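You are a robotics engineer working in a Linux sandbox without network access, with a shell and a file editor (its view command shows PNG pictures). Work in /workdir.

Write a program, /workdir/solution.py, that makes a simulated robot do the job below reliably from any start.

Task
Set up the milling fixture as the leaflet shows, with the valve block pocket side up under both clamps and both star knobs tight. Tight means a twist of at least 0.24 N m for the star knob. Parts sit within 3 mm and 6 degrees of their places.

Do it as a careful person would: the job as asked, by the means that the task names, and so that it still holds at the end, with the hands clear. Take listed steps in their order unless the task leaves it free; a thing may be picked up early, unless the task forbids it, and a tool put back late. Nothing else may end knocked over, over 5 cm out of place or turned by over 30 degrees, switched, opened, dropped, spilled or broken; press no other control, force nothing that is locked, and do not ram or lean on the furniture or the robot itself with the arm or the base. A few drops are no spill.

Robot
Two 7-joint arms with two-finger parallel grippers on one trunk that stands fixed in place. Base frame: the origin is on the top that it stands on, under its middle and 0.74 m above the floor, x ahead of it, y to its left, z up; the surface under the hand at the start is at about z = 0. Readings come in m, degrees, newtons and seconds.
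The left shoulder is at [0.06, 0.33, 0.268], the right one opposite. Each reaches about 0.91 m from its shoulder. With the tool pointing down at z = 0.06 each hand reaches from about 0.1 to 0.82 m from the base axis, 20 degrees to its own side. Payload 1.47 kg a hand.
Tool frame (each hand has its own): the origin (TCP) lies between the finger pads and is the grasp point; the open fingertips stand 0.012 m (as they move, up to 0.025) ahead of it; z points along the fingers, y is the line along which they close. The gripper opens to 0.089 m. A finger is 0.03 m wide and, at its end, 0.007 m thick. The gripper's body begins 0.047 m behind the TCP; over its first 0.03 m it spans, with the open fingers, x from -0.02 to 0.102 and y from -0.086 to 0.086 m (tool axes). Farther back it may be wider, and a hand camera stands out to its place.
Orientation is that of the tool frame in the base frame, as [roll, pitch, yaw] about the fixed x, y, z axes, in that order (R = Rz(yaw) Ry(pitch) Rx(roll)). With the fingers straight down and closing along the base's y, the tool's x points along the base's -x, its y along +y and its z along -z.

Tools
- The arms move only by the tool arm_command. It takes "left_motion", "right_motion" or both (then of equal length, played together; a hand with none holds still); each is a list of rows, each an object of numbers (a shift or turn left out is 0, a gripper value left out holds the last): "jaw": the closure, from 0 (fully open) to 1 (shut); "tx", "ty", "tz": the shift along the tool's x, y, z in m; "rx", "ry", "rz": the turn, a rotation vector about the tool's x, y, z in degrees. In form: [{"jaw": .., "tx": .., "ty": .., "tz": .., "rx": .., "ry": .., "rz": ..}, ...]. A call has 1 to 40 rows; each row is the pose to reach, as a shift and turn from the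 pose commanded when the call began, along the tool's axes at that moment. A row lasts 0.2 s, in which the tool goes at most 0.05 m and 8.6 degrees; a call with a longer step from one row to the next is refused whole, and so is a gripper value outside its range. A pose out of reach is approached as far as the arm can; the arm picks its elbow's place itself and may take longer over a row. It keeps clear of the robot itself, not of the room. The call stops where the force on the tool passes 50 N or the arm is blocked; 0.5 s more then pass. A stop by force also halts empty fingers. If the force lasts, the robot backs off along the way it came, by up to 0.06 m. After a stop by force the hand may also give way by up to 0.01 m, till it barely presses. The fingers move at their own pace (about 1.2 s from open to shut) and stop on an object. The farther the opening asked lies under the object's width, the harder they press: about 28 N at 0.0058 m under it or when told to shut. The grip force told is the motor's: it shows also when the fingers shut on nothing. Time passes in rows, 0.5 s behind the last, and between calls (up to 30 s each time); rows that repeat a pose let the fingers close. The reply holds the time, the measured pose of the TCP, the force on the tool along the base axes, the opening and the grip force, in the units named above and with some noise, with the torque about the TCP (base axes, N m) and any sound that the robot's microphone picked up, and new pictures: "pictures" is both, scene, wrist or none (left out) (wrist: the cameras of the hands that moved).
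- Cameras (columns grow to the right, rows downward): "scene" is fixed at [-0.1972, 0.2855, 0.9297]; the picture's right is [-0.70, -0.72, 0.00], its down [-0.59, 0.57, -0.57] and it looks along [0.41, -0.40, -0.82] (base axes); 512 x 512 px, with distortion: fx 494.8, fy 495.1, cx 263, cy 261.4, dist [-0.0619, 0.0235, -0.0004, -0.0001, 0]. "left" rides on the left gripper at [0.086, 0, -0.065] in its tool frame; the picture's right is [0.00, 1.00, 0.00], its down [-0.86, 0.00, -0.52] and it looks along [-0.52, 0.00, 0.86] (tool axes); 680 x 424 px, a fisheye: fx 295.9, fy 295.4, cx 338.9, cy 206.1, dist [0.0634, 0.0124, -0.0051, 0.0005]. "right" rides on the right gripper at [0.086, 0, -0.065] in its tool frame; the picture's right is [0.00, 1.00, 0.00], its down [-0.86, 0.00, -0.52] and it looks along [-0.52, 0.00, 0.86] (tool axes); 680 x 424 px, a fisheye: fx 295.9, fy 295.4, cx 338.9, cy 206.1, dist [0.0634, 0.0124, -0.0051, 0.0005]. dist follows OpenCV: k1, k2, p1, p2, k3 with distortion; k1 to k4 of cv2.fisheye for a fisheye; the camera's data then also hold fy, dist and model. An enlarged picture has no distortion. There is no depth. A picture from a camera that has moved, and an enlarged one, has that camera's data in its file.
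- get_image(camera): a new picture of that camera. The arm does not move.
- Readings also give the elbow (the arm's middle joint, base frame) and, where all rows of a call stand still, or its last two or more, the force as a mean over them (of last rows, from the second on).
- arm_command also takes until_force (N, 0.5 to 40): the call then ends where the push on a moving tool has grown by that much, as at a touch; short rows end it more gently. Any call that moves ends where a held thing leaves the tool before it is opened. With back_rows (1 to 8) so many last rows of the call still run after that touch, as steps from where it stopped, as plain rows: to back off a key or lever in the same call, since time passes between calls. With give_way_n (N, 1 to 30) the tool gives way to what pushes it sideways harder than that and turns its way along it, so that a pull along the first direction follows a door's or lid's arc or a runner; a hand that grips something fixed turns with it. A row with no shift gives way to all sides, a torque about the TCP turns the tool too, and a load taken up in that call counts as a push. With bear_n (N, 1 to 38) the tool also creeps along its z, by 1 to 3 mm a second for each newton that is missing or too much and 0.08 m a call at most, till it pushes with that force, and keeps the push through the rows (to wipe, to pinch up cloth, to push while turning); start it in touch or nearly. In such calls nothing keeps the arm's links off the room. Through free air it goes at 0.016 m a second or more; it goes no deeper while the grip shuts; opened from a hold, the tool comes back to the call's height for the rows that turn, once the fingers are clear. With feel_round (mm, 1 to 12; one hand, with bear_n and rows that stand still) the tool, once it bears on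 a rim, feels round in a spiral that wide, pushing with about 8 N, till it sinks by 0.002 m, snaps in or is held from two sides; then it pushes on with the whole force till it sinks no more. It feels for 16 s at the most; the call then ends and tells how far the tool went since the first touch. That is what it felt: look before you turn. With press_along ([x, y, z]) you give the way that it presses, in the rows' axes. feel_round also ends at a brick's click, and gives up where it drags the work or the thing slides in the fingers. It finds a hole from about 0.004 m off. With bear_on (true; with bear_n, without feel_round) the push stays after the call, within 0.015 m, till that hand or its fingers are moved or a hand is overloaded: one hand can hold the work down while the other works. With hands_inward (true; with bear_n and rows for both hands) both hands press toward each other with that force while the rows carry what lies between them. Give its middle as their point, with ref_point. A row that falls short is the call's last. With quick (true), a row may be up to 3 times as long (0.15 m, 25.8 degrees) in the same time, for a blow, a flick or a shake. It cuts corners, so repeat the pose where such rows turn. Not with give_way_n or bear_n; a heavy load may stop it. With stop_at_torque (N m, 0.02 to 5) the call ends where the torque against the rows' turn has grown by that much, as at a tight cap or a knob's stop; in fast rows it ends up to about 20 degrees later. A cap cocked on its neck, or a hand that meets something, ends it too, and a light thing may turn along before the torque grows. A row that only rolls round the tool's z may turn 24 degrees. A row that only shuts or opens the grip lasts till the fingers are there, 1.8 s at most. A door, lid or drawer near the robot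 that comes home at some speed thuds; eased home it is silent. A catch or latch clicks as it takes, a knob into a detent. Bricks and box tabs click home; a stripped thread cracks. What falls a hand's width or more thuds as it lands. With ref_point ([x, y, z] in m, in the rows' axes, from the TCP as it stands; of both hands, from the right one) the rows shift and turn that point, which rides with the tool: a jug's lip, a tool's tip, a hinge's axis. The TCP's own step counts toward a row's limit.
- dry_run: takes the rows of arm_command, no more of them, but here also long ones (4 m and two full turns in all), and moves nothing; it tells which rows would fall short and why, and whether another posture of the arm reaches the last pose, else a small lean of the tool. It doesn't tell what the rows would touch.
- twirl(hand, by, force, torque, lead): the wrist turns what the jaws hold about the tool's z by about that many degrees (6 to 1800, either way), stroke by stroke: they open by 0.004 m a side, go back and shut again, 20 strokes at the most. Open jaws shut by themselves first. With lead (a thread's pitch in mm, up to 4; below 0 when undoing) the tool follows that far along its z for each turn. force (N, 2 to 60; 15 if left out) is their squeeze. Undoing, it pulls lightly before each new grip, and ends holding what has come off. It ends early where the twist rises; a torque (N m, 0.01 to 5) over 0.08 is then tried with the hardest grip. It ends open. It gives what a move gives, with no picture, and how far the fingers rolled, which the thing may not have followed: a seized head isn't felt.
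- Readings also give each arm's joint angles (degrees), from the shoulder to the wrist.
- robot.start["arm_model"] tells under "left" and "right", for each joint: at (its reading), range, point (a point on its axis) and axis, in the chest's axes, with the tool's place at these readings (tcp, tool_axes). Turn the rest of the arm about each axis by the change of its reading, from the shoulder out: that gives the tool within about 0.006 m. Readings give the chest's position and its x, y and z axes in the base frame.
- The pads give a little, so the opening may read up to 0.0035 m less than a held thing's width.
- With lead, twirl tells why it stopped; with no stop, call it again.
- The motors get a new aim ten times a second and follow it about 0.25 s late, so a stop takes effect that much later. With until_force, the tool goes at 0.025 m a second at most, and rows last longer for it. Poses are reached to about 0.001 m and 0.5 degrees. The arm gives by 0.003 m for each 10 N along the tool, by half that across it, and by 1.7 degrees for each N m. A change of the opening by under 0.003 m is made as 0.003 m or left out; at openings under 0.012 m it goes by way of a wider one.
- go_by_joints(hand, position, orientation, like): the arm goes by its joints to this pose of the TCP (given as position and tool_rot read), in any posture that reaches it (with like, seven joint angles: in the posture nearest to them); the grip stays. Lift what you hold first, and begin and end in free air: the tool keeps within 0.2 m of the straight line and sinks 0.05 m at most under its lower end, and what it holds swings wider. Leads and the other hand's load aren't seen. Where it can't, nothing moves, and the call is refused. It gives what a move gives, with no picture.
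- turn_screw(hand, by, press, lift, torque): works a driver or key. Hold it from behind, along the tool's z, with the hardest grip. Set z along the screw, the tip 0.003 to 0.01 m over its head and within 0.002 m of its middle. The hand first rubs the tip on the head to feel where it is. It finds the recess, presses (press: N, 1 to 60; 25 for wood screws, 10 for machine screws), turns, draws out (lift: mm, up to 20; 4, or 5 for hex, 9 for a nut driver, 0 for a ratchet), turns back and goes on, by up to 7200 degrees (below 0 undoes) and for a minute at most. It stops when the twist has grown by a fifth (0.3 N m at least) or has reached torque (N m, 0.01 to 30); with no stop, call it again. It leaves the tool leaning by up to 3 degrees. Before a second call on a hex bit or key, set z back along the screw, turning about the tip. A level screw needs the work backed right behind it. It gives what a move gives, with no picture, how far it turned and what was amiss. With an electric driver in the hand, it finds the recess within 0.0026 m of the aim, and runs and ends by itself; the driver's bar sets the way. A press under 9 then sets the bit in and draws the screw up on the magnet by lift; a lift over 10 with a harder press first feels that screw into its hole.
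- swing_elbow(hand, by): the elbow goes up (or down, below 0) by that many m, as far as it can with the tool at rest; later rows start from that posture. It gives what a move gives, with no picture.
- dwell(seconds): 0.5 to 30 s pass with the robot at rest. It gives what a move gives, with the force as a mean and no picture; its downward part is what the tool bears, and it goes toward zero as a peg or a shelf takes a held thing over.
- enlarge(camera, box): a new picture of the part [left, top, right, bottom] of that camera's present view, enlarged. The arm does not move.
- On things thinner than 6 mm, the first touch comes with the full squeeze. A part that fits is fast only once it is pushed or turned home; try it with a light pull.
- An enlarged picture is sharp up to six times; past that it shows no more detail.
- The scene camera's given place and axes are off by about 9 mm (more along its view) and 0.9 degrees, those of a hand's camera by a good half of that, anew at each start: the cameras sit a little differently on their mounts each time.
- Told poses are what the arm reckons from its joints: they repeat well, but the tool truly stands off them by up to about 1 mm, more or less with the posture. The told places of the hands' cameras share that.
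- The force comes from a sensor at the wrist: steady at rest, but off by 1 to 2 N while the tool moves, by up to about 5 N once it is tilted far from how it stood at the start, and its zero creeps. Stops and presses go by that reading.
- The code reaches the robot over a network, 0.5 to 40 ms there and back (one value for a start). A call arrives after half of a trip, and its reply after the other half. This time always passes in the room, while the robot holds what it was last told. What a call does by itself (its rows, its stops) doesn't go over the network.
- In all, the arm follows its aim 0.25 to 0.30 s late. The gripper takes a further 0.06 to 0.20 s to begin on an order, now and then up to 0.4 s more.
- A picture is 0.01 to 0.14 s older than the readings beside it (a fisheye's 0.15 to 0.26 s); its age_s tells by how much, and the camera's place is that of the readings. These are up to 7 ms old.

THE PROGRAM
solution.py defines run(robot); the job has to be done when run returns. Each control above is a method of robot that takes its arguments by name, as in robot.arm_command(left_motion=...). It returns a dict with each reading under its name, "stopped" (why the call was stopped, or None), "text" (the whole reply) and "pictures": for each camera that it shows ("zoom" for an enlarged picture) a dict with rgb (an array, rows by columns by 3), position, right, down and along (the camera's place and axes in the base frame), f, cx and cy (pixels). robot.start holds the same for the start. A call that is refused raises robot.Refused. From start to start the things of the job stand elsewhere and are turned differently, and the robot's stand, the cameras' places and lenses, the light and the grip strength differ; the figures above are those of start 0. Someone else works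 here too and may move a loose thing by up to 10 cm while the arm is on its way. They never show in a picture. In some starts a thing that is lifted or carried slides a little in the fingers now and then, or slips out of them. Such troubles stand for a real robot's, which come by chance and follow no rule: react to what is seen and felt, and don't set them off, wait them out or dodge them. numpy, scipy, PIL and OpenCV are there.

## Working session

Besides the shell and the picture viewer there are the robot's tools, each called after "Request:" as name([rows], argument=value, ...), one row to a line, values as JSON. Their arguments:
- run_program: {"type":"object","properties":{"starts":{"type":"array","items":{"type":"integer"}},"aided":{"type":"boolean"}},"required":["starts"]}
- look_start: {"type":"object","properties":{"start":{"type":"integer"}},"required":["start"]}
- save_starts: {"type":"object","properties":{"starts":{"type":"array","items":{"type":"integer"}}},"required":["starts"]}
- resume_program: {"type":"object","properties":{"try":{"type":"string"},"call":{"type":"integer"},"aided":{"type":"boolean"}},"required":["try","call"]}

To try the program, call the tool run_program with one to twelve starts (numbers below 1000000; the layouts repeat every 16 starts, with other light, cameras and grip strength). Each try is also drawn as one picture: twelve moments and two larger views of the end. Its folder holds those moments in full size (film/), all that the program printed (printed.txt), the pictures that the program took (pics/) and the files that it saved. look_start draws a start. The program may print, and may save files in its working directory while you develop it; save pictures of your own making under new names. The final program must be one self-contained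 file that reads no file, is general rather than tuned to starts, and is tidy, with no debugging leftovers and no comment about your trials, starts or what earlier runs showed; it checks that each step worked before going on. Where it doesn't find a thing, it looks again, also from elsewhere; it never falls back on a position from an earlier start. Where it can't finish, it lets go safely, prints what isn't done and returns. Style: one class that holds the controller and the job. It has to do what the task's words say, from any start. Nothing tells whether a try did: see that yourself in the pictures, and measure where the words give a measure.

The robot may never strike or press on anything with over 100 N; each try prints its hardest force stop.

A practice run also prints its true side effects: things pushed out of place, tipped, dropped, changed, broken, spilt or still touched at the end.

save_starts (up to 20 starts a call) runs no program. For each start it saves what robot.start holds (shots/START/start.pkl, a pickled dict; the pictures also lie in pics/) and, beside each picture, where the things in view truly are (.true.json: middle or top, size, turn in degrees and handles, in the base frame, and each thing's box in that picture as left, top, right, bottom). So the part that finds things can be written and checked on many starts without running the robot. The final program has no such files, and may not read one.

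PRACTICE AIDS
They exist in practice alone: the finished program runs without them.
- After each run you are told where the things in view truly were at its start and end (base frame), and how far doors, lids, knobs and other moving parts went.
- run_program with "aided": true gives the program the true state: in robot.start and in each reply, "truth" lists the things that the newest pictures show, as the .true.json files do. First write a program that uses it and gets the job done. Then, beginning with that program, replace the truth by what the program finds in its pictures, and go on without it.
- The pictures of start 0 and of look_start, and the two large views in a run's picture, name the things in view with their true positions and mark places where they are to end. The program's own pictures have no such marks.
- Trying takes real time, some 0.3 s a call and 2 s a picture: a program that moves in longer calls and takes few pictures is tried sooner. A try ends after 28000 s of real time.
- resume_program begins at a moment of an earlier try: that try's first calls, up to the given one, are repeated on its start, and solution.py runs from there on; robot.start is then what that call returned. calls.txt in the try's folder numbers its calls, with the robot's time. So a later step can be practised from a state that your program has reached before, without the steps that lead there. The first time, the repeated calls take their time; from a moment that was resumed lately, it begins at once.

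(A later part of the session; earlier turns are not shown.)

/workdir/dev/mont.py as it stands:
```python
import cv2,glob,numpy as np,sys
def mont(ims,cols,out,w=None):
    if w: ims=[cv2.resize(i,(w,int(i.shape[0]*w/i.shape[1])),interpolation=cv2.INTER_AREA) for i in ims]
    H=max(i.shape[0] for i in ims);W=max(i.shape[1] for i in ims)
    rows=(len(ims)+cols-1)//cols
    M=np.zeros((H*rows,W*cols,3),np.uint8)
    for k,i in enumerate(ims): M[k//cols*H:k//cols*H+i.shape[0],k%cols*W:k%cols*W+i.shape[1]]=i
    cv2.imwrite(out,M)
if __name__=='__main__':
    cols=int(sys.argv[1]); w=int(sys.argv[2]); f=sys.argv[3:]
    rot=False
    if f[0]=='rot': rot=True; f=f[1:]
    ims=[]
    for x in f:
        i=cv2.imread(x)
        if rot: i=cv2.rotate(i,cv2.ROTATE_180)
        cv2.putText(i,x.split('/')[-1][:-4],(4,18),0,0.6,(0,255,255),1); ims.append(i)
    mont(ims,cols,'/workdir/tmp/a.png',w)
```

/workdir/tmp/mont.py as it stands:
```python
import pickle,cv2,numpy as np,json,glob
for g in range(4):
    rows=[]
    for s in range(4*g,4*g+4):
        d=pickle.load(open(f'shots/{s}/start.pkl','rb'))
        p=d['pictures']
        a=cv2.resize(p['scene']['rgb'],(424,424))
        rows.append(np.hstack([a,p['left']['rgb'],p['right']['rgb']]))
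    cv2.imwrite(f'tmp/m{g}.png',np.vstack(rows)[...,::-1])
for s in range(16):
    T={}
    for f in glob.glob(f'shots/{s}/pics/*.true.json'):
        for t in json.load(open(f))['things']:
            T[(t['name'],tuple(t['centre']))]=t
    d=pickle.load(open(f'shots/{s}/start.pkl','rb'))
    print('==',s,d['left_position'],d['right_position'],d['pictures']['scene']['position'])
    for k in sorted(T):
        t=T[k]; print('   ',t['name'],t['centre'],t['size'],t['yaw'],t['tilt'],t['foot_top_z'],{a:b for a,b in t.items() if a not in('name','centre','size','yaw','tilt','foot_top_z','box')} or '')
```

View /workdir/tmp/b.png

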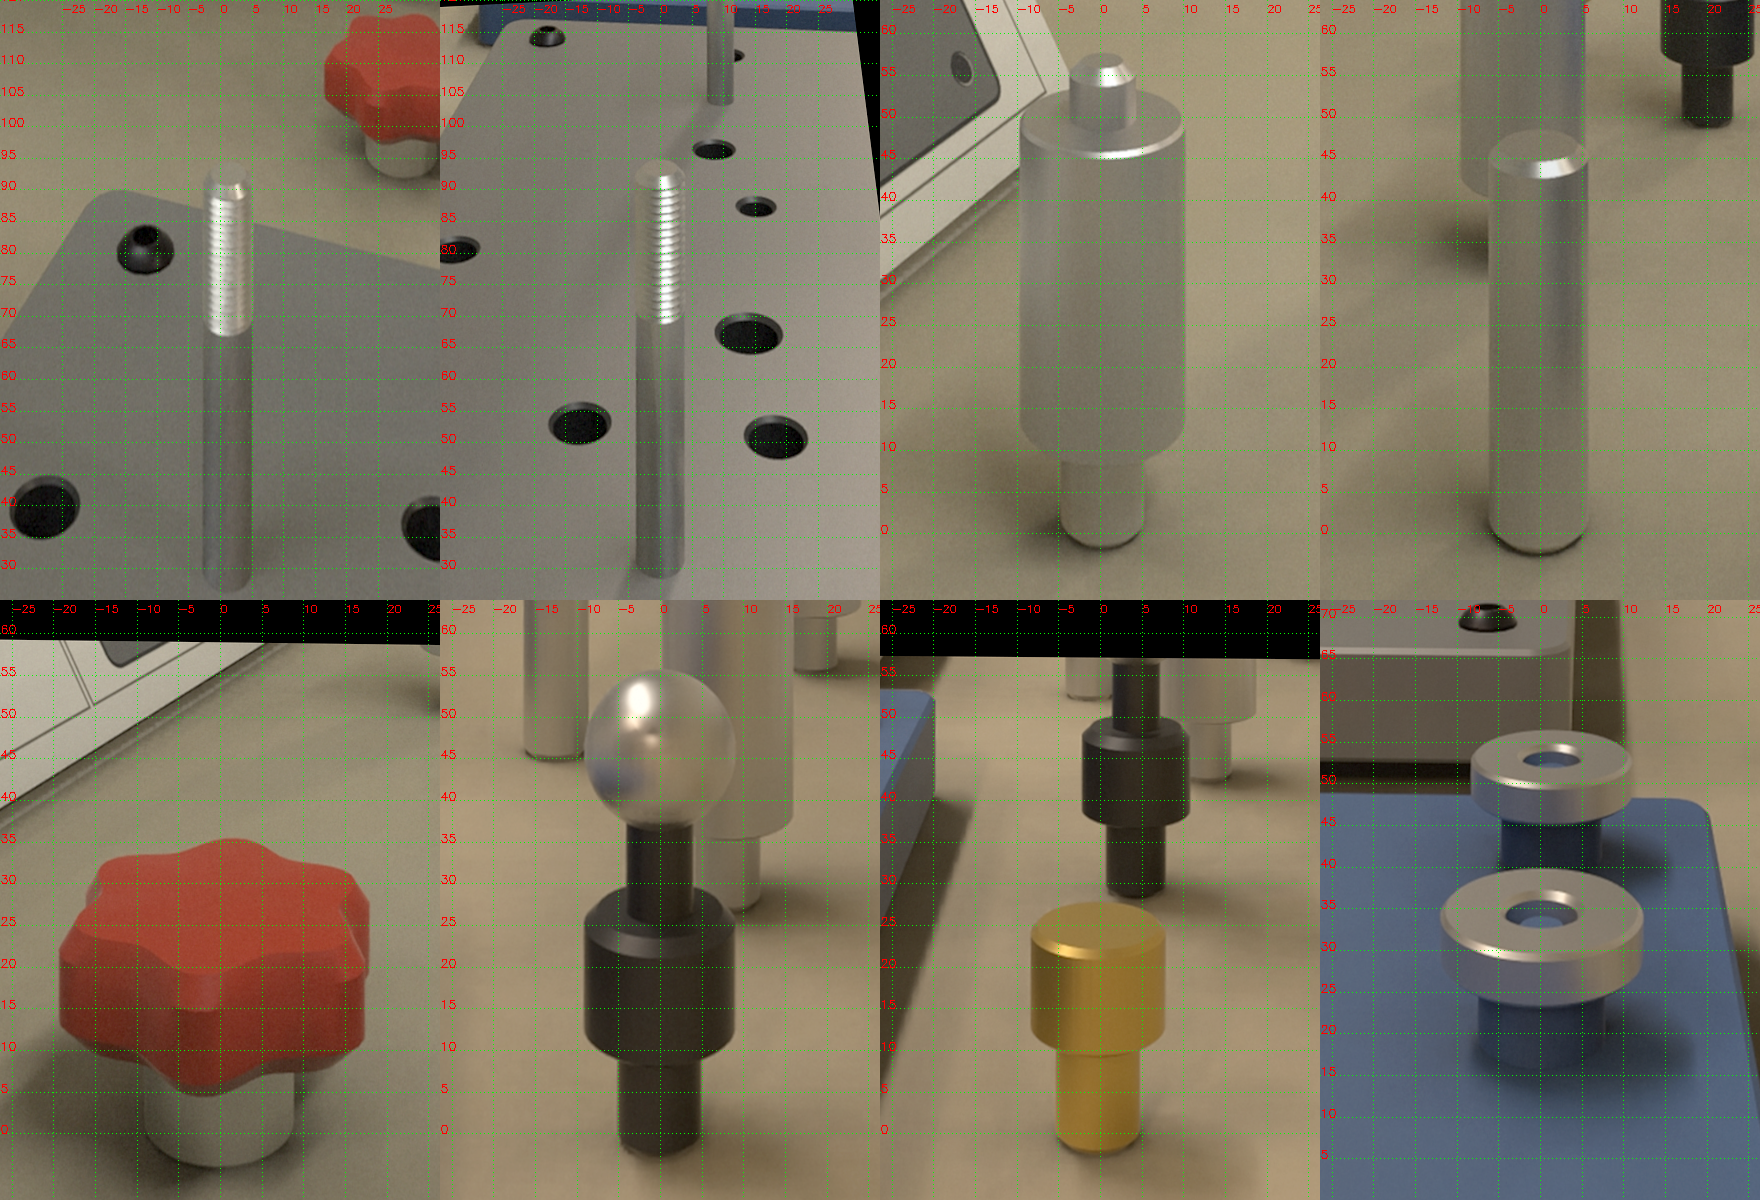

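View /workdir/tmp/a.png

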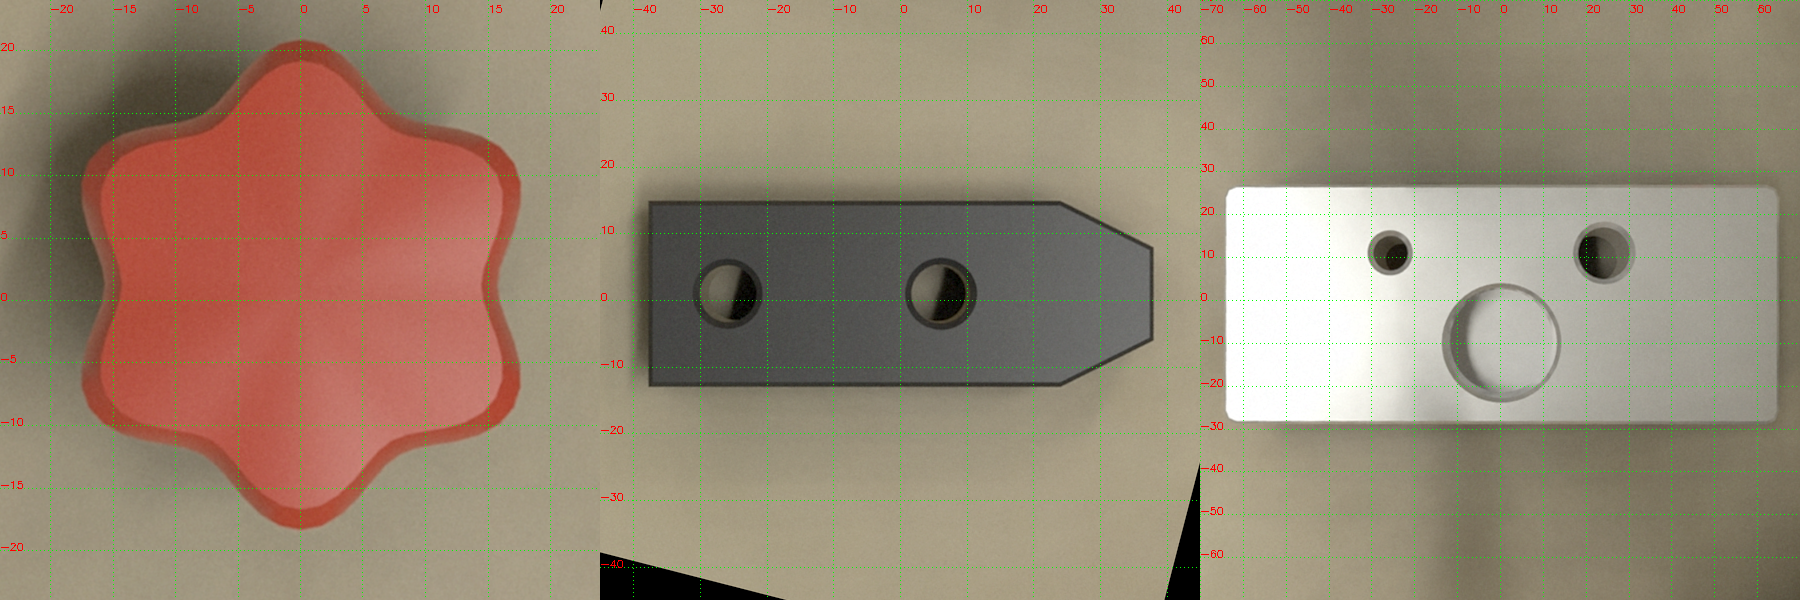

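```bash
cd /workdir; mkdir -p src
cat > src/00_head.py <<'E'
"""Sets up the milling fixture as its leaflet shows.

The hand cameras are calibrated on the hole pattern of the base plate, and every thing is found by
fitting the edges of its model to the pictures.  Each part is then picked, measured in the hand, lowered
onto its seat under force control and checked.  A part that lies the wrong way up, or where no grasp
suits its seat, is first put down again on a free spot.  Lengths are in m, angles in degrees.
"""
from types import SimpleNamespace as Record

import cv2
import numpy as np
from scipy.optimize import least_squares
from scipy.spatial.transform import Rotation

MM = 0.001
HANDS = ("left", "right")
UP = np.array([0.0, 0.0, 1.0])


# ---------------------------------------------------------------------------------------------- poses

def pose(position=(0, 0, 0), yaw=0.0, tilt=0.0):
    """A 4 x 4 pose: tilted about its y, turned about the vertical, then shifted."""
    a, b = np.radians(yaw), np.radians(tilt)
    ca, sa, cb, sb = np.cos(a), np.sin(a), np.cos(b), np.sin(b)
    return np.array([[ca * cb, -sa, ca * sb, position[0]], [sa * cb, ca, sa * sb, position[1]],
                     [-sb, 0.0, cb, position[2]], [0.0, 0.0, 0.0, 1.0]])


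def twist(values):
    """The pose made of a shift (first three values) and a rotation vector in radians."""
    result = np.eye(4)
    result[:3, :3] = Rotation.from_rotvec(values[3:]).as_matrix()
    result[:3, 3] = values[:3]
    return result


def untwist(frame):
    return np.r_[frame[:3, 3], Rotation.from_matrix(frame[:3, :3]).as_rotvec()]


def inverse(frame):
    result = np.eye(4)
    result[:3, :3] = frame[:3, :3].T
    result[:3, 3] = -frame[:3, :3].T @ frame[:3, 3]
    return result


def apply(frame, points):
    return np.asarray(points) @ frame[:3, :3].T + frame[:3, 3]


def shifted(frame, shift):
    result = frame.copy()
    result[:3, 3] += shift
    return result


def tool_pose(position, yaw, lean=0.0):
    """Fingers down with the camera on the side `yaw`; a positive lean raises the camera's side."""
    return pose(position, yaw) @ np.diag([1.0, -1.0, -1.0, 1.0]) @ pose(tilt=lean)


def yaw_and_lean(tool):
    yaw = np.degrees(np.arctan2(tool[0, 1], -tool[1, 1]))
    return yaw, np.degrees(np.arctan2(tool[2, 0], -tool[2, 2]))


def heading(vector):
    return np.degrees(np.arctan2(vector[1], vector[0]))


def wrap(angle):
    return (angle + 180.0) % 360.0 - 180.0


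def norm(vectors):
    return np.linalg.norm(vectors, axis=-1)


def unit(vectors):
    return vectors / (norm(vectors)[..., None] + 1e-12)


# --------------------------------------------------------------------------------------------- shapes
# Shapes are written in mm.  A loft is a stack of rings; a solid is a rounded box, for clearance and sight.

def ring(radius, height, at=(0, 0), lobes=0.0):
    angle = np.linspace(0, 2 * np.pi, 48, endpoint=False)
    radius = radius + lobes * np.cos(6 * angle)
    return np.c_[at[0] + radius * np.sin(angle), at[1] - radius * np.cos(angle), np.full(48, height)]


def lathe(*profile, at=(0, 0)):
    return np.array([ring(radius, height, at) for radius, height in profile])


def bore(x, y, radius, top, chamfer=1.0):
    return lathe((radius + chamfer + 1, top), (radius + chamfer, top), (radius, top - chamfer),
                 (radius, top - chamfer - 1), at=(x, y))


def prism(outline, bottom, top, chamfer):
    outline = np.array(outline, float)
    inset = outline * (1 - chamfer / np.abs(outline).max(0))
    layers = ((inset / 9, bottom), (inset, bottom), (outline, bottom + chamfer), (outline, top - chamfer),
              (inset, top), (inset / 9, top))
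    return np.array([np.c_[xy, np.full(len(xy), height)] for xy, height in layers])


def rounded(half_x, half_y, radius):
    return [(sx * (half_x - radius) + radius * np.cos(a), sy * (half_y - radius) + radius * np.sin(a))
            for k, (sx, sy) in enumerate(((1, 1), (-1, 1), (-1, -1), (1, -1)))
            for a in (k + np.linspace(0, 1, 5)) * np.pi / 2]


def cylinder(radius, bottom, top, at=(0, 0)):
    return at[0], at[1], 0, 0, radius, bottom, top


def box(half_x, half_y, bottom, top, at=(0, 0), radius=0):
    return at[0], at[1], half_x - radius, half_y - radius, radius, bottom, top


def shape(lofts, solids, spacing=1.5):
    """Samples every edge of the lofts, with its direction and the normals of the two faces at it."""
    edges = []
    for rings in lofts:
        ahead = np.roll(rings, -1, 1)
        faces = unit(np.cross(ahead[:-1] - rings[1:], ahead[1:] - rings[:-1]))
        for group in ((rings[1:-1], ahead[1:-1], faces[:-1], faces[1:]),
                      (rings[:-1], rings[1:], np.roll(faces, 1, 1), faces)):
            edges.append(np.stack(group, 2).reshape(-1, 4, 3))
    edges = np.concatenate(edges or [np.zeros((0, 4, 3))])
    edges = edges[(edges[:, 2] * edges[:, 3]).sum(1) < 0.9999]
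    length = norm(edges[:, 1] - edges[:, 0])
    count = np.ceil(length / spacing).astype(int)
    index = np.repeat(np.arange(len(edges)), count)
    share = (np.arange(len(index)) - (np.cumsum(count) - count)[index] + 0.5) / count[index]
    start, end, one, other = edges[index].transpose(1, 0, 2)
    solids = np.array(solids, float) * MM
    corners = [np.concatenate([ring(r, z, (x + sx * hx, y + sy * hy))[::4] for z in (z0, z1)
                               for sx, sy in ((1, 1), (-1, 1), (-1, -1), (1, -1))])
               for x, y, hx, hy, r, z0, z1 in solids]
    corners = [np.unique(points.round(5), axis=0) for points in corners]
    hull = np.concatenate(corners)
    return Record(points=(start + share[:, None] * (end - start)) * MM, tangents=unit(end - start),
                  one=one, other=other, sharp=(one * other).sum(1) < 0.85, length=(length / count)[index],
                  solids=solids, corners=corners, hull=hull, middle=(hull.min(0) + hull.max(0)) / 2,
                  reach=norm(hull.max(0) - hull.min(0)) / 2)


def distance(solids, points):
    """Signed distance from points (in the solids' frame) to the nearest of the solids."""
    result = np.inf
    for x, y, half_x, half_y, radius, bottom, top in solids:
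        a, b = np.abs(points[..., 0] - x) - half_x, np.abs(points[..., 1] - y) - half_y
        flat = np.hypot(np.maximum(a, 0), np.maximum(b, 0)) + np.minimum(np.maximum(a, b), 0) - radius
        tall = np.maximum(bottom - points[..., 2], points[..., 2] - top)
        result = np.minimum(result, np.hypot(np.maximum(flat, 0), np.maximum(tall, 0))
                            + np.minimum(np.maximum(flat, tall), 0))
    return result


def pin_shape(radius):
    return shape([lathe((0.1, 0), (radius - 1.5, 0), (radius, 1.5), (radius, 44.5), (radius - 1.5, 46), (0.1, 46))],
                 [cylinder(radius, 0, 46)])


PLATE_TOP = 30
PLATE_HOLES = ((0, -56, 5.1), (54, 18, 5.1), (54, -18, 5.1), (-54, 0, 5.1), (-26, 12, 4.2), (24, 12, 6.3),
               (116, 0, 5.1), (-116, 0, 5.1))
PLATE_SCREWS = ((122, 58), (122, -58), (-122, 58), (-122, -58))
STUDS = ((84, 0), (-84, 0))
STUD_TOP = 92.5
HOLDER_TOP = 20
HOLDER_PEGS = ((-78, 58), (-26, 58))
HOLDER_HOLES = tuple((x, y) for y in (0, -58) for x in (-78, -26, 26, 78))
SPIGOT = ((0.1, 0), (4, 0), (5, 1), (5, 13))
SPHERE = tuple((9 * np.sin(a), 46 - 9 * np.cos(a)) for a in np.linspace(0.46, 3.13, 13))

SHAPES = {
    "plate": shape([prism(rounded(136, 72, 8), 8, PLATE_TOP, 1)]
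                   + [bore(x, y, r, PLATE_TOP) for x, y, r in PLATE_HOLES],
                   [box(136, 72, 0, PLATE_TOP, radius=8)] + [cylinder(4, PLATE_TOP, STUD_TOP, at) for at in STUDS]
                   + [cylinder(6.5, PLATE_TOP, PLATE_TOP + 4, at) for at in PLATE_SCREWS], 4),
    "holder": shape([prism(rounded(103, 83, 6), 0, HOLDER_TOP, 1)]
                    + [bore(x, y, 5.2, HOLDER_TOP) for x, y in HOLDER_HOLES],
                    [box(103, 83, 0, HOLDER_TOP, radius=6)] + [cylinder(7.5, 0, 29, at) for at in HOLDER_PEGS], 4),
    "leaflet": shape([prism([(0, -210), (297, -210), (297, 210), (0, 210)], -1, 0, 0.01)],
                     [box(148.5, 210, -2, 0, at=(148.5, 0))], 6),
    "button": shape([lathe(*SPIGOT, (7.5, 13), (8, 13.5), (8, 24), (7, 25), (0.1, 25))],
                    [cylinder(5, 0, 13), cylinder(8, 13, 25)]),
    "thick pin": pin_shape(6),
    "thin pin": pin_shape(4),
    "post": shape([lathe(*SPIGOT, (9.5, 13), (10, 13.5), (10, 48.3), (9.3, 49), (4, 49), (4, 54.5), (2.5, 56),
                         (0.1, 56))], [cylinder(5, 0, 13), cylinder(10, 13, 49), cylinder(4, 49, 56)]),
    "ball": shape([lathe(*SPIGOT, (8.5, 13), (9, 13.5), (9, 25), (7, 27), (4, 27), *SPHERE)],
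                  [cylinder(5, 0, 13), cylinder(9, 13, 26), cylinder(4, 26, 40), cylinder(6, 39, 55),
                   cylinder(9, 43, 49)]),
    "washer": shape([lathe((4.3, 3), (4.3, 1), (5.3, 0), (11.2, 0), (12, 0.8), (12, 5.2), (11.2, 6), (5.3, 6),
                           (4.3, 5), (4.3, 3))], [cylinder(12, 0, 6)]),
    "knob": shape([np.array([ring(0.1, 0), ring(4.5, 0), ring(8.5, 0), ring(9, 0.5), ring(9, 14),
                             ring(16.5, 14, lobes=2), ring(18, 15.5, lobes=2), ring(18, 26.5, lobes=2),
                             ring(16.5, 28, lobes=2), ring(0.1, 28)])],
                  [cylinder(9, 0, 14), cylinder(17.5, 14, 28)]),
    "clamp": shape([prism([(38, -7), (38, 7), (24, 14), (-38, 14), (-38, -14), (24, -14)], 0, 12, 0.6),
                    bore(-26, 0, 4.4, 12), bore(6, 0, 4.4, 12)], [box(32, 14, 0, 12, at=(-6, 0)), box(38, 7, 0, 12)], 2),
    "block": shape([prism(rounded(65, 28, 3), 0, 24, 0.8), bore(24, 12, 6.3, 24), bore(-26, 12, 4.3, 24),
                    bore(0, -9, 13, 24)], [box(65, 28, 0, 24, radius=3)], 3),
    "column": shape([], [cylinder(64, 0, 12), cylinder(48, 0, 170), cylinder(62, 150, 335)]),
    "mast": shape([], [cylinder(42, 0, 90), box(75, 30, 70, 110, at=(-25, 0)), box(60, 28, 110, 700, at=(-35, 0))]),
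}

# The gripper: fingertip travel, and the boxes (x, y and z ranges in the tool frame, mm) that make up the hand.
FULL_GAP = 0.089
PAD_HALF_WIDTH = 0.015
PAD_LENGTH = 0.040
HAND_BOXES = (((-26, 32), (-50, 50), (-80, -46)), ((-38, 38), (-50, 50), (-170, -80)),
              ((-60, -30), (-18, 18), (-122, -78)), ((70, 108), (-18, 18), (-100, -64)),
              ((30, 75), (-10, 10), (-128, -84)), ((-46, 46), (-46, 46), (-300, -170)))


def fingertip(gap):
    """How far the fingertips stand ahead of the TCP at an opening."""
    return np.sqrt(0.055 ** 2 - (gap / 2 - 0.009) ** 2) - 0.0297


def finger_boxes(gap):
    tip, inner = fingertip(gap) / MM, gap / 2 / MM
    boxes = (((-15, 15), (inner, inner + 7), (tip - 9, tip)), ((-15, 15), (inner, inner + 12.5), (tip - 40, tip - 9)),
             ((-15, 15), (inner, inner + 17), (tip - 55, tip - 40)),
             ((-9, 9), (inner + 10, inner + 34), (tip - 75, tip - 50)),
             ((-9, 9), (inner + 20, min(inner + 51, 86)), (tip - 90, tip - 60)))
    return [(x, (side * y[0], side * y[1]), z) for x, y, z in boxes for side in (1, -1)]


def box_points(ranges, spacing=1e3):
    """Points on the faces of a box given in mm; only its corners unless a spacing is given."""
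    axes = [np.linspace(a, b, int(np.ceil(abs(b - a) / spacing)) + 1) for a, b in ranges]
    grid = np.stack(np.meshgrid(*axes, indexing="ij"), -1)
    outer = np.ones(grid.shape[:3], bool)
    outer[1:-1, 1:-1, 1:-1] = False
    return grid[outer] * MM

E
cat > src/20_motion.py <<'E'
    # ------------------------------------------------------------------------------------ arm model

    def chain(self, hand, angles):
        """Tool poses, joint points and joint axes for a batch of joint angles."""
        model = self.arms[hand]
        frames = np.tile(self.chest, (len(angles), 1, 1))
        points, axes = [], []
        for k, (point, axis) in enumerate(zip(np.array(model["point"]), unit(np.array(model["axis"])))):
            points.append(frames[:, :3, :3] @ point + frames[:, :3, 3])
            axes.append(frames[:, :3, :3] @ axis)
            step = np.tile(np.eye(4), (len(angles), 1, 1))
            step[:, :3, :3] = Rotation.from_rotvec(np.radians(angles[:, k] - model["at"][k])[:, None] * axis).as_matrix()
            step[:, :3, 3] = point - step[:, :3, :3] @ point
            frames = frames @ step
        tool = pose(model["tcp"])
        tool[:3, :3] = np.array(model["tool_axes"]).T
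        return frames @ tool, np.stack(points, 1), np.stack(axes, 1)

    def joint_signs(self, hand):
        """Which way the first and the last joint turn a downward tool about the vertical."""
        axes = self.chain(hand, np.array([[0.0, 0, 0, 100, 0, 80, 0]]))[2][0]
        return np.sign(axes[0, 2]), np.sign(axes[6, 2])

    def postures(self, hand, tools):
        """Elbow-up joint angles for tool poses, and how awkward each is (infinite if out of reach)."""
        tools = np.asarray(tools)
        first, last = self.joint_signs(hand)
        azimuth = heading((tools[:, :3, 3] - 0.2 * tools[:, :3, 2] - self.bases[hand]).T)
        yaw = np.degrees(np.arctan2(tools[:, 0, 1], -tools[:, 1, 1]))
        angles = np.tile([0.0, -10, 0, 115, 0, 75, 0], (len(tools), 1))
        angles[:, 0], angles[:, 6] = first * azimuth, last * wrap(yaw - azimuth)
        free = [0, 1, 3, 4, 5, 6]
        for _ in range(25):
            frames, points, axes = self.chain(hand, angles)
            turn = Rotation.from_matrix(tools[:, :3, :3] @ frames[:, :3, :3].transpose(0, 2, 1)).as_rotvec()
            error = np.c_[tools[:, :3, 3] - frames[:, :3, 3], 0.2 * turn]
            slope = np.concatenate([np.cross(axes, frames[:, None, :3, 3] - points), 0.2 * axes], 2)[:, free]
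            step = np.linalg.solve(slope @ slope.transpose(0, 2, 1) + 2e-4 * np.eye(6), slope @ error[..., None])[..., 0]
            angles[:, free] += np.degrees(step / np.maximum(1, np.abs(step).max(1, keepdims=True) / 0.35))
        angles[:, 6] = wrap(angles[:, 6])
        outside = np.maximum(EASY_JOINTS[0] - angles, angles - EASY_JOINTS[1]).clip(0)
        share = outside / np.where(angles < EASY_JOINTS[0], EASY_JOINTS[0] - SAFE_JOINTS[0], SAFE_JOINTS[1] - EASY_JOINTS[1])
        cost = 3 * (share ** 2).sum(1) + (np.abs(angles[:, [4, 6]]) / 180).sum(1) * 0.3
        cost[(share.max(1) > 1) | (norm(error) > 2 * MM)] = np.inf
        return angles, cost

    # ------------------------------------------------------------------------------------ clearance

    def hand_points(self, gap):
        """Points on the fingers, and on the rest of the hand, in the tool frame."""
        key = round(gap, 3)
        if key not in self.hand_clouds:
            boxes = finger_boxes(key)
            self.hand_clouds[key] = (np.concatenate([box_points(b, 7.5) for b in boxes[:4]]),
                                     np.concatenate([box_points(b, 12) for b in boxes[4:]]
                                                    + [box_points(b, 20) for b in HAND_BOXES]))
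        return self.hand_clouds[key]

    def room(self, points, ignore=(), table=True):
        """For each set of points (n x m x 3), the least distance to the table, the wall and the things."""
        points = np.asarray(points)
        result = self.wall - points[..., 0].max(1)
        if table:
            result = np.minimum(result, points[..., 2].min(1))
        low, high = points.min(1), points.max(1)
        for thing in self.fixed + self.parts:
            if any(thing is other for other in ignore):
                continue
            hull = apply(thing.pose, thing.shape.hull)
            apart = norm(np.maximum(hull.min(0) - high, low - hull.max(0)).clip(0))
            near = apart < np.minimum(result, 0.06)
            if near.any():
                gaps = distance(thing.shape.solids, apply(inverse(thing.pose), points[near])).min(1)
                result[near] = np.minimum(result[near], gaps)
        return result

    def clearance(self, tools, gap, ignore=(), table=True):
        """The room round the fingers and round the rest of the hand at each tool pose."""
        tools = np.asarray(tools)
        return [self.room(cloud @ tools[:, :3, :3].transpose(0, 2, 1) + tools[:, None, :3, 3], ignore, table or k == 1)
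                for k, cloud in enumerate(self.hand_points(gap))]

    # --------------------------------------------------------------------------------------- motion

    def tool(self, hand):
        frame = pose(self.state[hand + "_position"])
        frame[:3, :3] = Rotation.from_euler("xyz", self.state[hand + "_tool_rot"], degrees=True).as_matrix()
        return frame

    def gap(self, hand):
        return self.state[hand + "_finger_gap"]

    def command(self, hand, rows, **options):
        """One arm command; tells why it stopped early, if it did."""
        self.state = self.robot.arm_command(**{hand + "_motion": rows}, **options)
        return self.state["stopped"]

    def set_gap(self, hand, gap):
        self.command(hand, [{"jaw": float(np.clip(1 - gap / FULL_GAP, 0, 1))}])

    @staticmethod
    def rows(start, tools):
        steps = [untwist(inverse(start) @ tool) for tool in tools]
        return [dict(zip(("tx", "ty", "tz", "rx", "ry", "rz"), map(float, np.r_[s[:3], np.degrees(s[3:])]))) for s in steps]

    @staticmethod
    def spaced(tools, stride, turn=7.5):
        """Poses along a path, no farther apart than a stride or a turn."""
        tools = list(tools)
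        steps = [untwist(inverse(a) @ b) for a, b in zip(tools, tools[1:])]
        marks = np.cumsum([0] + [max(norm(s[:3]) / stride, np.degrees(norm(s[3:])) / turn) + 1e-6 for s in steps])
        places = np.interp(np.linspace(0, marks[-1], int(np.ceil(marks[-1])) + 1)[1:], marks, np.arange(len(marks)))
        index = np.minimum(places.astype(int), len(steps) - 1)
        return [tools[k] @ twist(steps[k] * (place - k)) for k, place in zip(index, places)]

    def follow(self, hand, tools, stride=0.04, gap=None, **options):
        """Moves along a path of tool poses; tells why it stopped early, if it did."""
        path = self.spaced([self.tool(hand)] + list(tools), stride)
        while path:
            start = self.tool(hand)
            path = self.spaced([start] + path, 1.15 * stride, 8.3) if len(path) > 1 else self.spaced([start] + path, stride)
            turns = [np.degrees(norm(untwist(inverse(start) @ tool)[3:])) for tool in path[:38]]
            count = next((k for k, turn in enumerate(turns) if turn > 170), len(turns))
            rows = self.rows(start, path[:count])
            if gap is not None:
                rows[0]["jaw"] = float(np.clip(1 - gap / FULL_GAP, 0, 1))
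            stopped = self.command(hand, rows, **options)
            self.check_hold(hand)
            if stopped:
                return stopped
            if count < len(path) and not self.arrived(hand, path[count - 1], 0.02, 5):
                return "out of reach"
            path = path[count:]
        return None

    def arrived(self, hand, tool, shift=1.5 * MM, turn=1.0):
        error = untwist(inverse(self.tool(hand)) @ tool)
        return norm(error[:3]) < shift and np.degrees(norm(error[3:])) < turn

    def move(self, hand, tool, stride=0.04, gap=None, exact=False):
        """A straight move through free air; true if the tool got there."""
        stopped = self.follow(hand, [tool], stride, gap)
        for _ in range(2):
            if not stopped and not self.arrived(hand, tool, *((0.25 * MM, 0.3) if exact else (1.5 * MM, 1.0))):
                stopped = self.follow(hand, [tool], stride)
        return not stopped and self.arrived(hand, tool)

    def polar(self, hand, tool, present=False):
        """A tool pose as radius, azimuth, height, yaw from the radius, and lean about the arm's base."""
        offset = tool[:3, 3] - self.bases[hand]
        yaw, lean = yaw_and_lean(tool)
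        angles = self.state[hand + "_joint angles"] if present else self.postures(hand, [tool])[0][0]
        wrist = self.joint_signs(hand)[1] * angles[6]
        return np.array([norm(offset[:2]), heading(offset), offset[2], wrist + wrap(yaw - heading(offset) - wrist), lean])

    def route(self, hand, goal):
        """The lowest way round the arm's base to a goal that keeps clear of everything known."""
        start = self.tool(hand)
        a, b = self.polar(hand, start, True), self.polar(hand, goal)
        share = np.linspace(0, 1, 3 + int(max(abs(b[1] - a[1]) / 6, abs(b[0] - a[0]) / 0.03, abs(b[3:] - a[3:]).max() / 12)))
        cloud = np.concatenate(self.hand_points(self.gap(hand)))
        if self.held:
            cloud = np.r_[cloud, apply(self.held.in_hand, self.held.part.shape.hull)]
        ignore = [self.held.part] if self.held else []

        def room(tools):
            tools = np.asarray(tools)
            return self.room(cloud @ tools[:, :3, :3].transpose(0, 2, 1) + tools[:, None, :3, 3], ignore)

        wanted = min(TRAVEL_ROOM, room([start, goal]).min() - 2 * MM)
        best = (-np.inf, None)
        for rise in (0, 0.02, 0.04, 0.07, 0.1, 0.14, 0.2, 0.28):
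            for inward in (0, 0.06, 0.14):
                ends = np.array([a, b])
                ends[:, 2] = np.maximum(ends[:, 2], min(a[2], b[2]) + rise)
                way = ends[0] + share[:, None] * (ends[1] - ends[0])
                way[:, 0] -= inward * np.sin(np.pi * share) ** 0.5 * (way[:, 0] > 0.3 + inward)
                tools = [tool_pose(self.bases[hand] + (r * np.cos(np.radians(az)), r * np.sin(np.radians(az)), z), az + yaw, lean)
                         for r, az, z, yaw, lean in way]
                least = room(self.spaced([start] + tools + [goal], 0.025, 12)).min()
                if least >= wanted:
                    return tools + [goal]
                if least > best[0]:
                    best = (least, tools + [goal])
        return best[1] if best[0] > min(wanted, 3 * MM) else None

    def travel(self, hand, goal, gap=None):
        """Takes a hand to a pose in free air, with the other arm out of its way; true if it got there."""
        other = HANDS[hand == "left"]
        if other not in self.parked:
            self.park(other)
        self.parked.discard(hand)
        return self.swing(hand, goal, gap)

    def swing(self, hand, goal, gap=None):
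        for _ in range(2):
            path = self.route(hand, goal)
            if path is None:
                return False
            if self.follow(hand, path, 0.03 if self.held else 0.042, gap) is None and self.arrived(hand, goal, 3 * MM, 2):
                return True
            self.raise_elbow(hand)
        return False

    def raise_elbow(self, hand):
        try:
            self.state = self.robot.swing_elbow(hand=hand, by=0.3)
        except self.robot.Refused:
            pass

    def park(self, hand):
        azimuth = 70 * np.sign(self.bases[hand][1])
        place = self.bases[hand] + apply(pose(yaw=azimuth), (0.36, 0, 0.33))
        spin = np.clip(self.polar(hand, self.tool(hand), True)[3], -90, 90)
        self.swing(hand, tool_pose(place, azimuth + spin))
        self.parked.add(hand)

E
cat > src/10_init.py <<'E'
# Joint angles that are comfortable, and those beyond which no pose is planned.
EASY_JOINTS = np.array([[-100.0, -55, -1, 50, -70, 35, -125], [100, 60, 1, 155, 70, 130, 125]])
SAFE_JOINTS = np.array([[-160.0, -105, -2, 30, -125, 8, -168], [160, 100, 2, 177, 125, 170, 168]])
TRAVEL_ROOM = 0.025


class FixtureJob:
    """The controller of the two arms, and the job that they do."""

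    def __init__(self, robot):
        self.robot = robot
        self.state = start = robot.start
        self.arms = start["arm_model"]
        self.chest = pose(start["chest position"])
        self.chest[:3, :3] = np.array(start["chest axes"]).T
        self.bases = {hand: apply(self.chest, self.arms[hand]["point"][0]) * (1, 1, 0) for hand in HANDS}
        self.lenses = {hand: start["pictures"][hand] for hand in HANDS}
        self.mounts = {hand: inverse(self.tool(hand)) @ self.told_camera(self.lenses[hand]) for hand in HANDS}
        self.mount_errors = {hand: np.eye(4) for hand in HANDS}
        self.hand_clouds = {}
        self.parked = set()
        self.held = None
        self.wall = 0.70
        self.fixed = [self.thing("mast", np.eye(4))] + [self.thing("column", pose(base)) for base in self.bases.values()]
        self.parts = []

    @staticmethod
    def thing(kind, frame):
        return Record(kind=kind, shape=SHAPES[kind], pose=frame, seated=False)

    def check_hold(self, hand):
        pass

E
cat > src/30_camera.py <<'E'
    # -------------------------------------------------------------------------------------- cameras

    @staticmethod
    def told_camera(picture):
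        frame = pose(picture["position"])
        frame[:3, :3] = Rotation.from_matrix(np.array([picture["right"], picture["down"], picture["along"]]).T).as_matrix()
        return frame

    def camera(self, view):
        return view.told @ self.mount_errors[view.hand]

    @staticmethod
    def pixels(lens, points):
        """Projects points given in the camera's frame."""
        if lens.get("model") == "fisheye":
            aside = norm(points[..., :2]) + 1e-12
            angle = np.arctan2(aside, points[..., 2])
            scale = angle * np.polyval(np.r_[lens["dist"][::-1], 1], angle ** 2) / aside
        else:
            scale = 1 / np.maximum(points[..., 2], 1e-3)
        return points[..., :2] * scale[..., None] * (lens["f"], lens.get("fy", lens["f"])) + (lens["cx"], lens["cy"])

    def project(self, view, points):
        return self.pixels(view.lens, apply(inverse(self.camera(view)), points))

    def on_level(self, view, pixels, height):
        """Where the rays through pixels of an enlarged picture meet a level plane."""
        camera, lens = self.camera(view), view.lens
        flat = (np.asarray(pixels, float) - (lens["cx"], lens["cy"])) / lens["f"]
        rays = np.concatenate([flat, np.ones(flat.shape[:-1] + (1,))], -1) @ camera[:3, :3].T
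        return camera[:3, 3] + rays * ((height - camera[2, 3]) / np.minimum(rays[..., 2:], -0.05))

    def photograph(self, hand, points=None):
        """A picture from a hand: enlarged round the given points, else the camera's whole view."""
        if points is None:
            lens = self.robot.get_image(camera=hand)["pictures"][hand]
        else:
            camera = self.tool(hand) @ self.mounts[hand] @ self.mount_errors[hand]
            seen = self.pixels(self.lenses[hand], apply(inverse(camera), points))
            size = np.array(self.lenses[hand]["rgb"].shape[1::-1])
            half = np.clip(np.ptp(seen, axis=0).max() / 2, 55, 170)
            middle = np.clip((seen.min(0) + seen.max(0)) / 2, half, size - half)
            window = [int(v) for v in np.r_[middle - half, middle + half]]
            lens = self.robot.enlarge(camera=hand, box=window)["pictures"]["zoom"]
        return Record(hand=hand, lens=lens, told=self.told_camera(lens), tool=self.tool(hand), gap=self.gap(hand),
                      joints={h: np.array(self.state[h + "_joint angles"]) for h in HANDS}, cache={})

    def viewpoints(self, target, span, slant=0, hands=HANDS, lowest=0.0):
        """Reachable tool poses that look at a target from a distance, best first; `slant` is from the vertical."""
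        found = []
        for hand in hands:
            tools, costs = [], []
            for lean in (31, 20, 10, 0, -10, -20):
                for yaw in range(0, 360, 15):
                    camera = tool_pose((0, 0, 0), yaw, lean) @ self.mounts[hand]
                    sight = camera[:3, :3] @ unit(np.array([0, -0.1, 1]))
                    tools.append(tool_pose(target - span * sight - camera[:3, 3], yaw, lean))
                    costs.append(abs(np.degrees(np.arccos(-sight[2])) - slant) / 15)
            tools = np.array(tools)
            costs = costs + self.postures(hand, tools)[1] + 0.5 * (hand in self.parked)
            costs += 0.4 * np.abs(wrap(np.array([yaw_and_lean(t)[0] for t in tools]) - yaw_and_lean(self.tool(hand))[0])) / 180
            good = np.flatnonzero(np.isfinite(costs) & (tools[:, 2, 3] >= lowest))
            if len(good):
                room = np.minimum(*self.clearance(tools[good], FULL_GAP))
                found += [Record(hand=hand, tool=tools[k], cost=costs[k]) for k in good[room > TRAVEL_ROOM]]
        return sorted(found, key=lambda viewpoint: viewpoint.cost)

E
cat > build.sh <<'E'
#!/bin/bash
# usage: build.sh [dev files...]  -> solution.py
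cd /workdir
if [ $# -eq 0 ]; then cat src/[0-9]*.py > solution.py; else cat src/[0-8]*.py "$@" > solution.py; fi
cat src/[0-8]*.py > dev/job.py
python3 -m py_compile solution.py
E
chmod +x build.sh
cat > dev/e5.py <<'E'

import pickle,time
def run(robot):
    J=FixtureJob(robot); V=[]
    def rep(h,goal,ok):
        q=np.array(J.state[h+'_joint angles']); c=J.postures(h,[goal])
        open('moves.txt','a').write(f"{h} {ok} t={J.state['clock']} {goal[:3,3].round(3)} {np.round(yaw_and_lean(goal))} q {q.round()} ik {c[0][0].round()} {c[1].round(1)} {J.state['stopped']}\n")
        if not ok: print('FAIL',h,goal[:3,3].round(3),np.round(yaw_and_lean(goal)),q,J.state['stopped'])
    T=[(x,y) for k,y in enumerate(np.arange(-0.66,0.67,0.22)) for x in ((0.19,0.43) if k%2 else (0.43,0.19))]
    for x,y in T:
        X=np.array([x,y,0])
        for vp in J.viewpoints(X,0.44,0,lowest=0.31)[:3]:
            ok=J.travel(vp.hand,vp.tool,FULL_GAP); rep(vp.hand,vp.tool,ok)
            if ok:
                V.append(J.photograph(vp.hand,X+ring(0.175,0))); V[-1].target=X
                if x>0.3 and abs(y)<0.3: V.append(J.photograph(vp.hand)); V[-1].target=None
                break
        else: print('no view',x,y)
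    pickle.dump((V,{k:v for k,v in robot.start.items()}),open('survey.pkl','wb'))
E
./build.sh dev/e5.py; python3 - <<'E'
import sys,pickle,time; sys.path.insert(0,'dev')
t=time.time()
from job import *
print(time.time()-t,{k:len(s.points) for k,s in SHAPES.items()})
R=Record(start=pickle.load(open('shots/0/start.pkl','rb')))
J=FixtureJob(R); np.set_printoptions(precision=2,suppress=True,linewidth=160)
for h in HANDS:
    print(J.joint_signs(h),J.postures(h,[J.tool(h)]),J.polar(h,J.tool(h),True),[len(c) for c in J.hand_points(0.03)])
t=time.time(); v=J.viewpoints(np.array([0.19,-0.22,0]),0.44,lowest=0.31); print(time.time()-t,len(v),v[0].hand,v[0].tool[:3,3],yaw_and_lean(v[0].tool),v[0].cost)
t=time.time(); p=J.route(v[0].hand,v[0].tool); print(time.time()-t,len(p))
for lean in (0,-10,-20,-30,-35):
    r=np.arange(0.08,0.86,0.01); q,c=J.postures('right',[tool_pose((0.06+x,-0.33,0.035),0,lean) for x in r]); k=np.flatnonzero(np.isfinite(c)); print(lean,r[k[0]],q[k[0]],r[k[-1]],r[c<0.5][[0,-1]])
E
```

```text
0.6775336265563965 {'plate': 2508, 'holder': 2444, 'leaflet': 960, 'button': 1200, 'thick pin': 1776, 'thin pin': 1776, 'post': 2448, 'ball': 3456, 'washer': 1008, 'knob': 1584, 'clamp': 828, 'block': 1308, 'column': 0, 'mast': 0}
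(np.float64(-1.0), np.float64(1.0)) (array([[  56.1 ,   -2.56,    0.  ,   93.86,    0.  ,   88.71, -123.89]]), array([0.21])) [   0.46  -56.11    0.39 -123.89    0.  ] [216, 704]
(np.float64(1.0), np.float64(-1.0)) (array([[-16.15, -21.78,   0.  , 125.84,   0.07,  76.07, 163.93]]), array([2.73])) [   0.37  -16.11    0.3  -163.99    0.1 ] [216, 704]
0.10834527015686035 143 left [ 0.21 -0.22  0.35] (np.float64(180.0), np.float64(20.0)) 0.5788180021397853
0.013353586196899414 7
0 0.22999999999999993 [  0.04 -21.92   0.   176.94   0.    24.98   0.04] 0.7199999999999996 [0.34 0.71]
-10 0.18999999999999995 [  0.04 -23.97   0.   175.95   0.01  38.02   0.03] 0.6699999999999997 [0.26 0.67]
-20 0.13999999999999996 [  0.05 -25.93   0.   176.86   0.02  49.07   0.03] 0.6299999999999997 [0.21 0.62]
-30 0.09999999999999999 [  0.05 -22.6    0.   176.15   0.03  56.46   0.02] 0.5799999999999997 [0.17 0.58]
-35 0.08 [  0.05 -20.15   0.   175.93   0.03  59.22   0.02] 0.5599999999999997 [0.15 0.55]
```

Request:
run_program(starts=[0,7,3])

```text
start 0: the program ran to its end; ended at 41 s after 35 calls; force stops 0; side effects: none; picture: runs/008_start0/film.png
truly, at the start (base frame, m): rest button middle [0.334, -0.189, 0.013], turned 49.0 degrees; rest button middle [0.107, -0.552, 0.013], turned 30.0 degrees; rest button middle [0.407, -0.529, 0.013], turned -77.0 degrees; thick locating pin middle [0.124, -0.093, 0.023], turned -91.0 degrees; thin locating pin middle [0.336, -0.391, 0.029], turned -89.0 degrees; tooling ball middle [0.131, -0.21, 0.027], turned 47.0 degrees; valve block middle [0.196, 0.205, 0.012], turned -41.0 degrees; heel post middle [0.464, -0.465, 0.01], turned -105.0 degrees; strap clamp middle [0.344, 0.045, 0.006], turned -136.0 degrees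; thick washer middle [0.394, -0.338, 0.032], turned -89.0 degrees; heel post middle [0.143, -0.401, 0.028], turned -108.0 degrees; strap clamp middle [0.36, 0.168, 0.006], turned 47.0 degrees; thick washer middle [0.394, -0.39, 0.032], turned -89.0 degrees; star knob middle [0.328, -0.055, 0.014], turned 31.0 degrees; star knob middle [0.161, 0.059, 0.014], turned -13.0 degrees; fixture parts holder middle [0.336, -0.417, 0.017], turned -89.0 degrees
truly, at the end (base frame, m): rest button middle [0.334, -0.189, 0.013], turned 49.0 degrees; rest button middle [0.107, -0.552, 0.013], turned 30.0 degrees; rest button middle [0.407, -0.529, 0.013], turned -77.0 degrees; thick locating pin middle [0.124, -0.093, 0.023], turned -91.0 degrees; thin locating pin middle [0.336, -0.391, 0.029], turned -89.0 degrees; tooling ball middle [0.131, -0.21, 0.027], turned 47.0 degrees; valve block middle [0.196, 0.205, 0.012], turned -41.0 degrees; heel post middle [0.464, -0.465, 0.01], turned -105.0 degrees; strap clamp middle [0.344, 0.045, 0.006], turned -136.0 degrees; thick washer middle [0.394, -0.338, 0.032], turned -89.0 degrees; heel post middle [0.143, -0.401, 0.028], turned -108.0 degrees; strap clamp middle [0.36, 0.168, 0.006], turned 47.0 degrees; thick washer middle [0.394, -0.39, 0.032], turned -89.0 degrees; star knob middle [0.328, -0.055, 0.014], turned 31.0 degrees; star knob middle [0.161, 0.059, 0.014], turned -13.0 degrees; fixture parts holder middle [0.336, -0.417, 0.017], turned -89.0 degrees

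start 7: the program ran to its end; ended at 45 s after 33 calls; force stops 0; side effects: none; picture: runs/008_start7/film.png
truly, at the start (base frame, m): rest button middle [0.466, -0.346, 0.013], turned -46.0 degrees; rest button middle [0.186, -0.623, 0.013], turned 85.0 degrees; rest button middle [0.171, -0.325, 0.013], turned 179.0 degrees; thick locating pin middle [0.113, -0.568, 0.023], turned -118.0 degrees; thin locating pin middle [0.318, -0.495, 0.029], turned -81.0 degrees; tooling ball middle [0.362, -0.683, 0.027], turned 18.0 degrees; valve block middle [0.144, -0.007, 0.012], turned -41.0 degrees; heel post middle [0.136, -0.469, 0.028], turned 119.0 degrees; strap clamp middle [0.361, 0.187, 0.006], turned -22.0 degrees; thick washer middle [0.367, -0.435, 0.032], turned -81.0 degrees; heel post middle [0.326, -0.667, 0.01], turned -7.0 degrees; strap clamp middle [0.149, -0.242, 0.006], turned 93.0 degrees; thick washer middle [0.375, -0.486, 0.032], turned -81.0 degrees; star knob middle [0.305, -0.089, 0.014], turned -131.0 degrees; star knob middle [0.158, -0.16, 0.014], turned 94.0 degrees; leaflet middle [0.595, -0.301, 0.133], turned -89.0 degrees
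truly, at the end (base frame, m): rest button middle [0.466, -0.346, 0.013], turned -46.0 degrees; rest button middle [0.186, -0.623, 0.013], turned 85.0 degrees; rest button middle [0.171, -0.325, 0.013], turned 179.0 degrees; thick locating pin middle [0.113, -0.568, 0.023], turned -118.0 degrees; thin locating pin middle [0.318, -0.495, 0.029], turned -81.0 degrees; tooling ball middle [0.362, -0.683, 0.027], turned 18.0 degrees; valve block middle [0.144, -0.007, 0.012], turned -41.0 degrees; heel post middle [0.136, -0.469, 0.028], turned 119.0 degrees; strap clamp middle [0.361, 0.187, 0.006], turned -22.0 degrees; thick washer middle [0.367, -0.435, 0.032], turned -81.0 degrees; heel post middle [0.326, -0.667, 0.01], turned -7.0 degrees; strap clamp middle [0.149, -0.242, 0.006], turned 93.0 degrees; thick washer middle [0.375, -0.486, 0.032], turned -81.0 degrees; star knob middle [0.305, -0.089, 0.014], turned -131.0 degrees; star knob middle [0.158, -0.16, 0.014], turned 94.0 degrees; fixture parts holder middle [0.322, -0.521, 0.017], turned -81.0 degrees

start 3: the program ran to its end; ended at 65 s after 54 calls; force stops 0; side effects: none; picture: runs/008_start3/film.png
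truly, at the start (base frame, m): rest button middle [0.265, 0.149, 0.013], turned -143.0 degrees; rest button middle [0.094, -0.007, 0.013], turned 123.0 degrees; rest button middle [0.336, 0.27, 0.013], turned 160.0 degrees; thick locating pin middle [0.415, -0.055, 0.023], turned -165.0 degrees; thin locating pin middle [0.313, 0.042, 0.029], turned -87.0 degrees; tooling ball middle [0.167, 0.141, 0.027], turned -178.0 degrees; valve block middle [0.05, 0.513, 0.012], turned -82.0 degrees; heel post middle [0.219, 0.063, 0.028], turned -87.0 degrees; strap clamp middle [0.162, 0.718, 0.006], turned -68.0 degrees; thick washer middle [0.368, 0.097, 0.032], turned -87.0 degrees; heel post middle [0.217, -0.113, 0.028], turned 174.0 degrees; strap clamp middle [0.344, 0.494, 0.006], turned -21.0 degrees; thick washer middle [0.371, 0.045, 0.032], turned -87.0 degrees; star knob middle [0.334, 0.4, 0.014], turned 130.0 degrees; star knob middle [0.376, 0.624, 0.014], turned 62.0 degrees; leaflet middle [0.537, 0.307, 0.133], turned -84.0 degrees
truly, at the end (base frame, m): rest button middle [0.265, 0.149, 0.013], turned -143.0 degrees; rest button middle [0.094, -0.007, 0.013], turned 123.0 degrees; rest button middle [0.336, 0.27, 0.013], turned 160.0 degrees; thick locating pin middle [0.415, -0.055, 0.023], turned -165.0 degrees; thin locating pin middle [0.313, 0.042, 0.029], turned -87.0 degrees; tooling ball middle [0.167, 0.141, 0.027], turned -178.0 degrees; valve block middle [0.05, 0.513, 0.012], turned -82.0 degrees; heel post middle [0.219, 0.063, 0.028], turned -87.0 degrees; strap clamp middle [0.162, 0.718, 0.006], turned -68.0 degrees; thick washer middle [0.368, 0.097, 0.032], turned -87.0 degrees; heel post middle [0.217, -0.113, 0.028], turned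 174.0 degrees; strap clamp middle [0.344, 0.494, 0.006], turned -21.0 degrees; thick washer middle [0.371, 0.045, 0.032], turned -87.0 degrees; star knob middle [0.334, 0.4, 0.014], turned 130.0 degrees; star knob middle [0.376, 0.624, 0.014], turned 62.0 degrees
FAIL right [0.185 0.201 0.348] [75. 20.] [-26.5   5.2 104.5 105.3  -8.1  56.1   8.4] None
FAIL right [0.18  0.203 0.348] [60. 20.] [-26.5   5.2 104.5 105.3  -8.1  56.1   8.4] None
FAIL right [0.176 0.206 0.348] [45. 20.] [-26.5   5.2 104.5 105.3  -8.1  56.1   8.4] None
no view 0.19 0.21999999999999986
FAIL right [0.212 0.358 0.338] [105.  31.] [-26.5   5.2 104.5 105.3  -8.1  56.1   8.4] None
FAIL right [0.233 0.366 0.338] [120.  31.] [-26.5   5.2 104.5 105.3  -8.1  56.1   8.4] None
```

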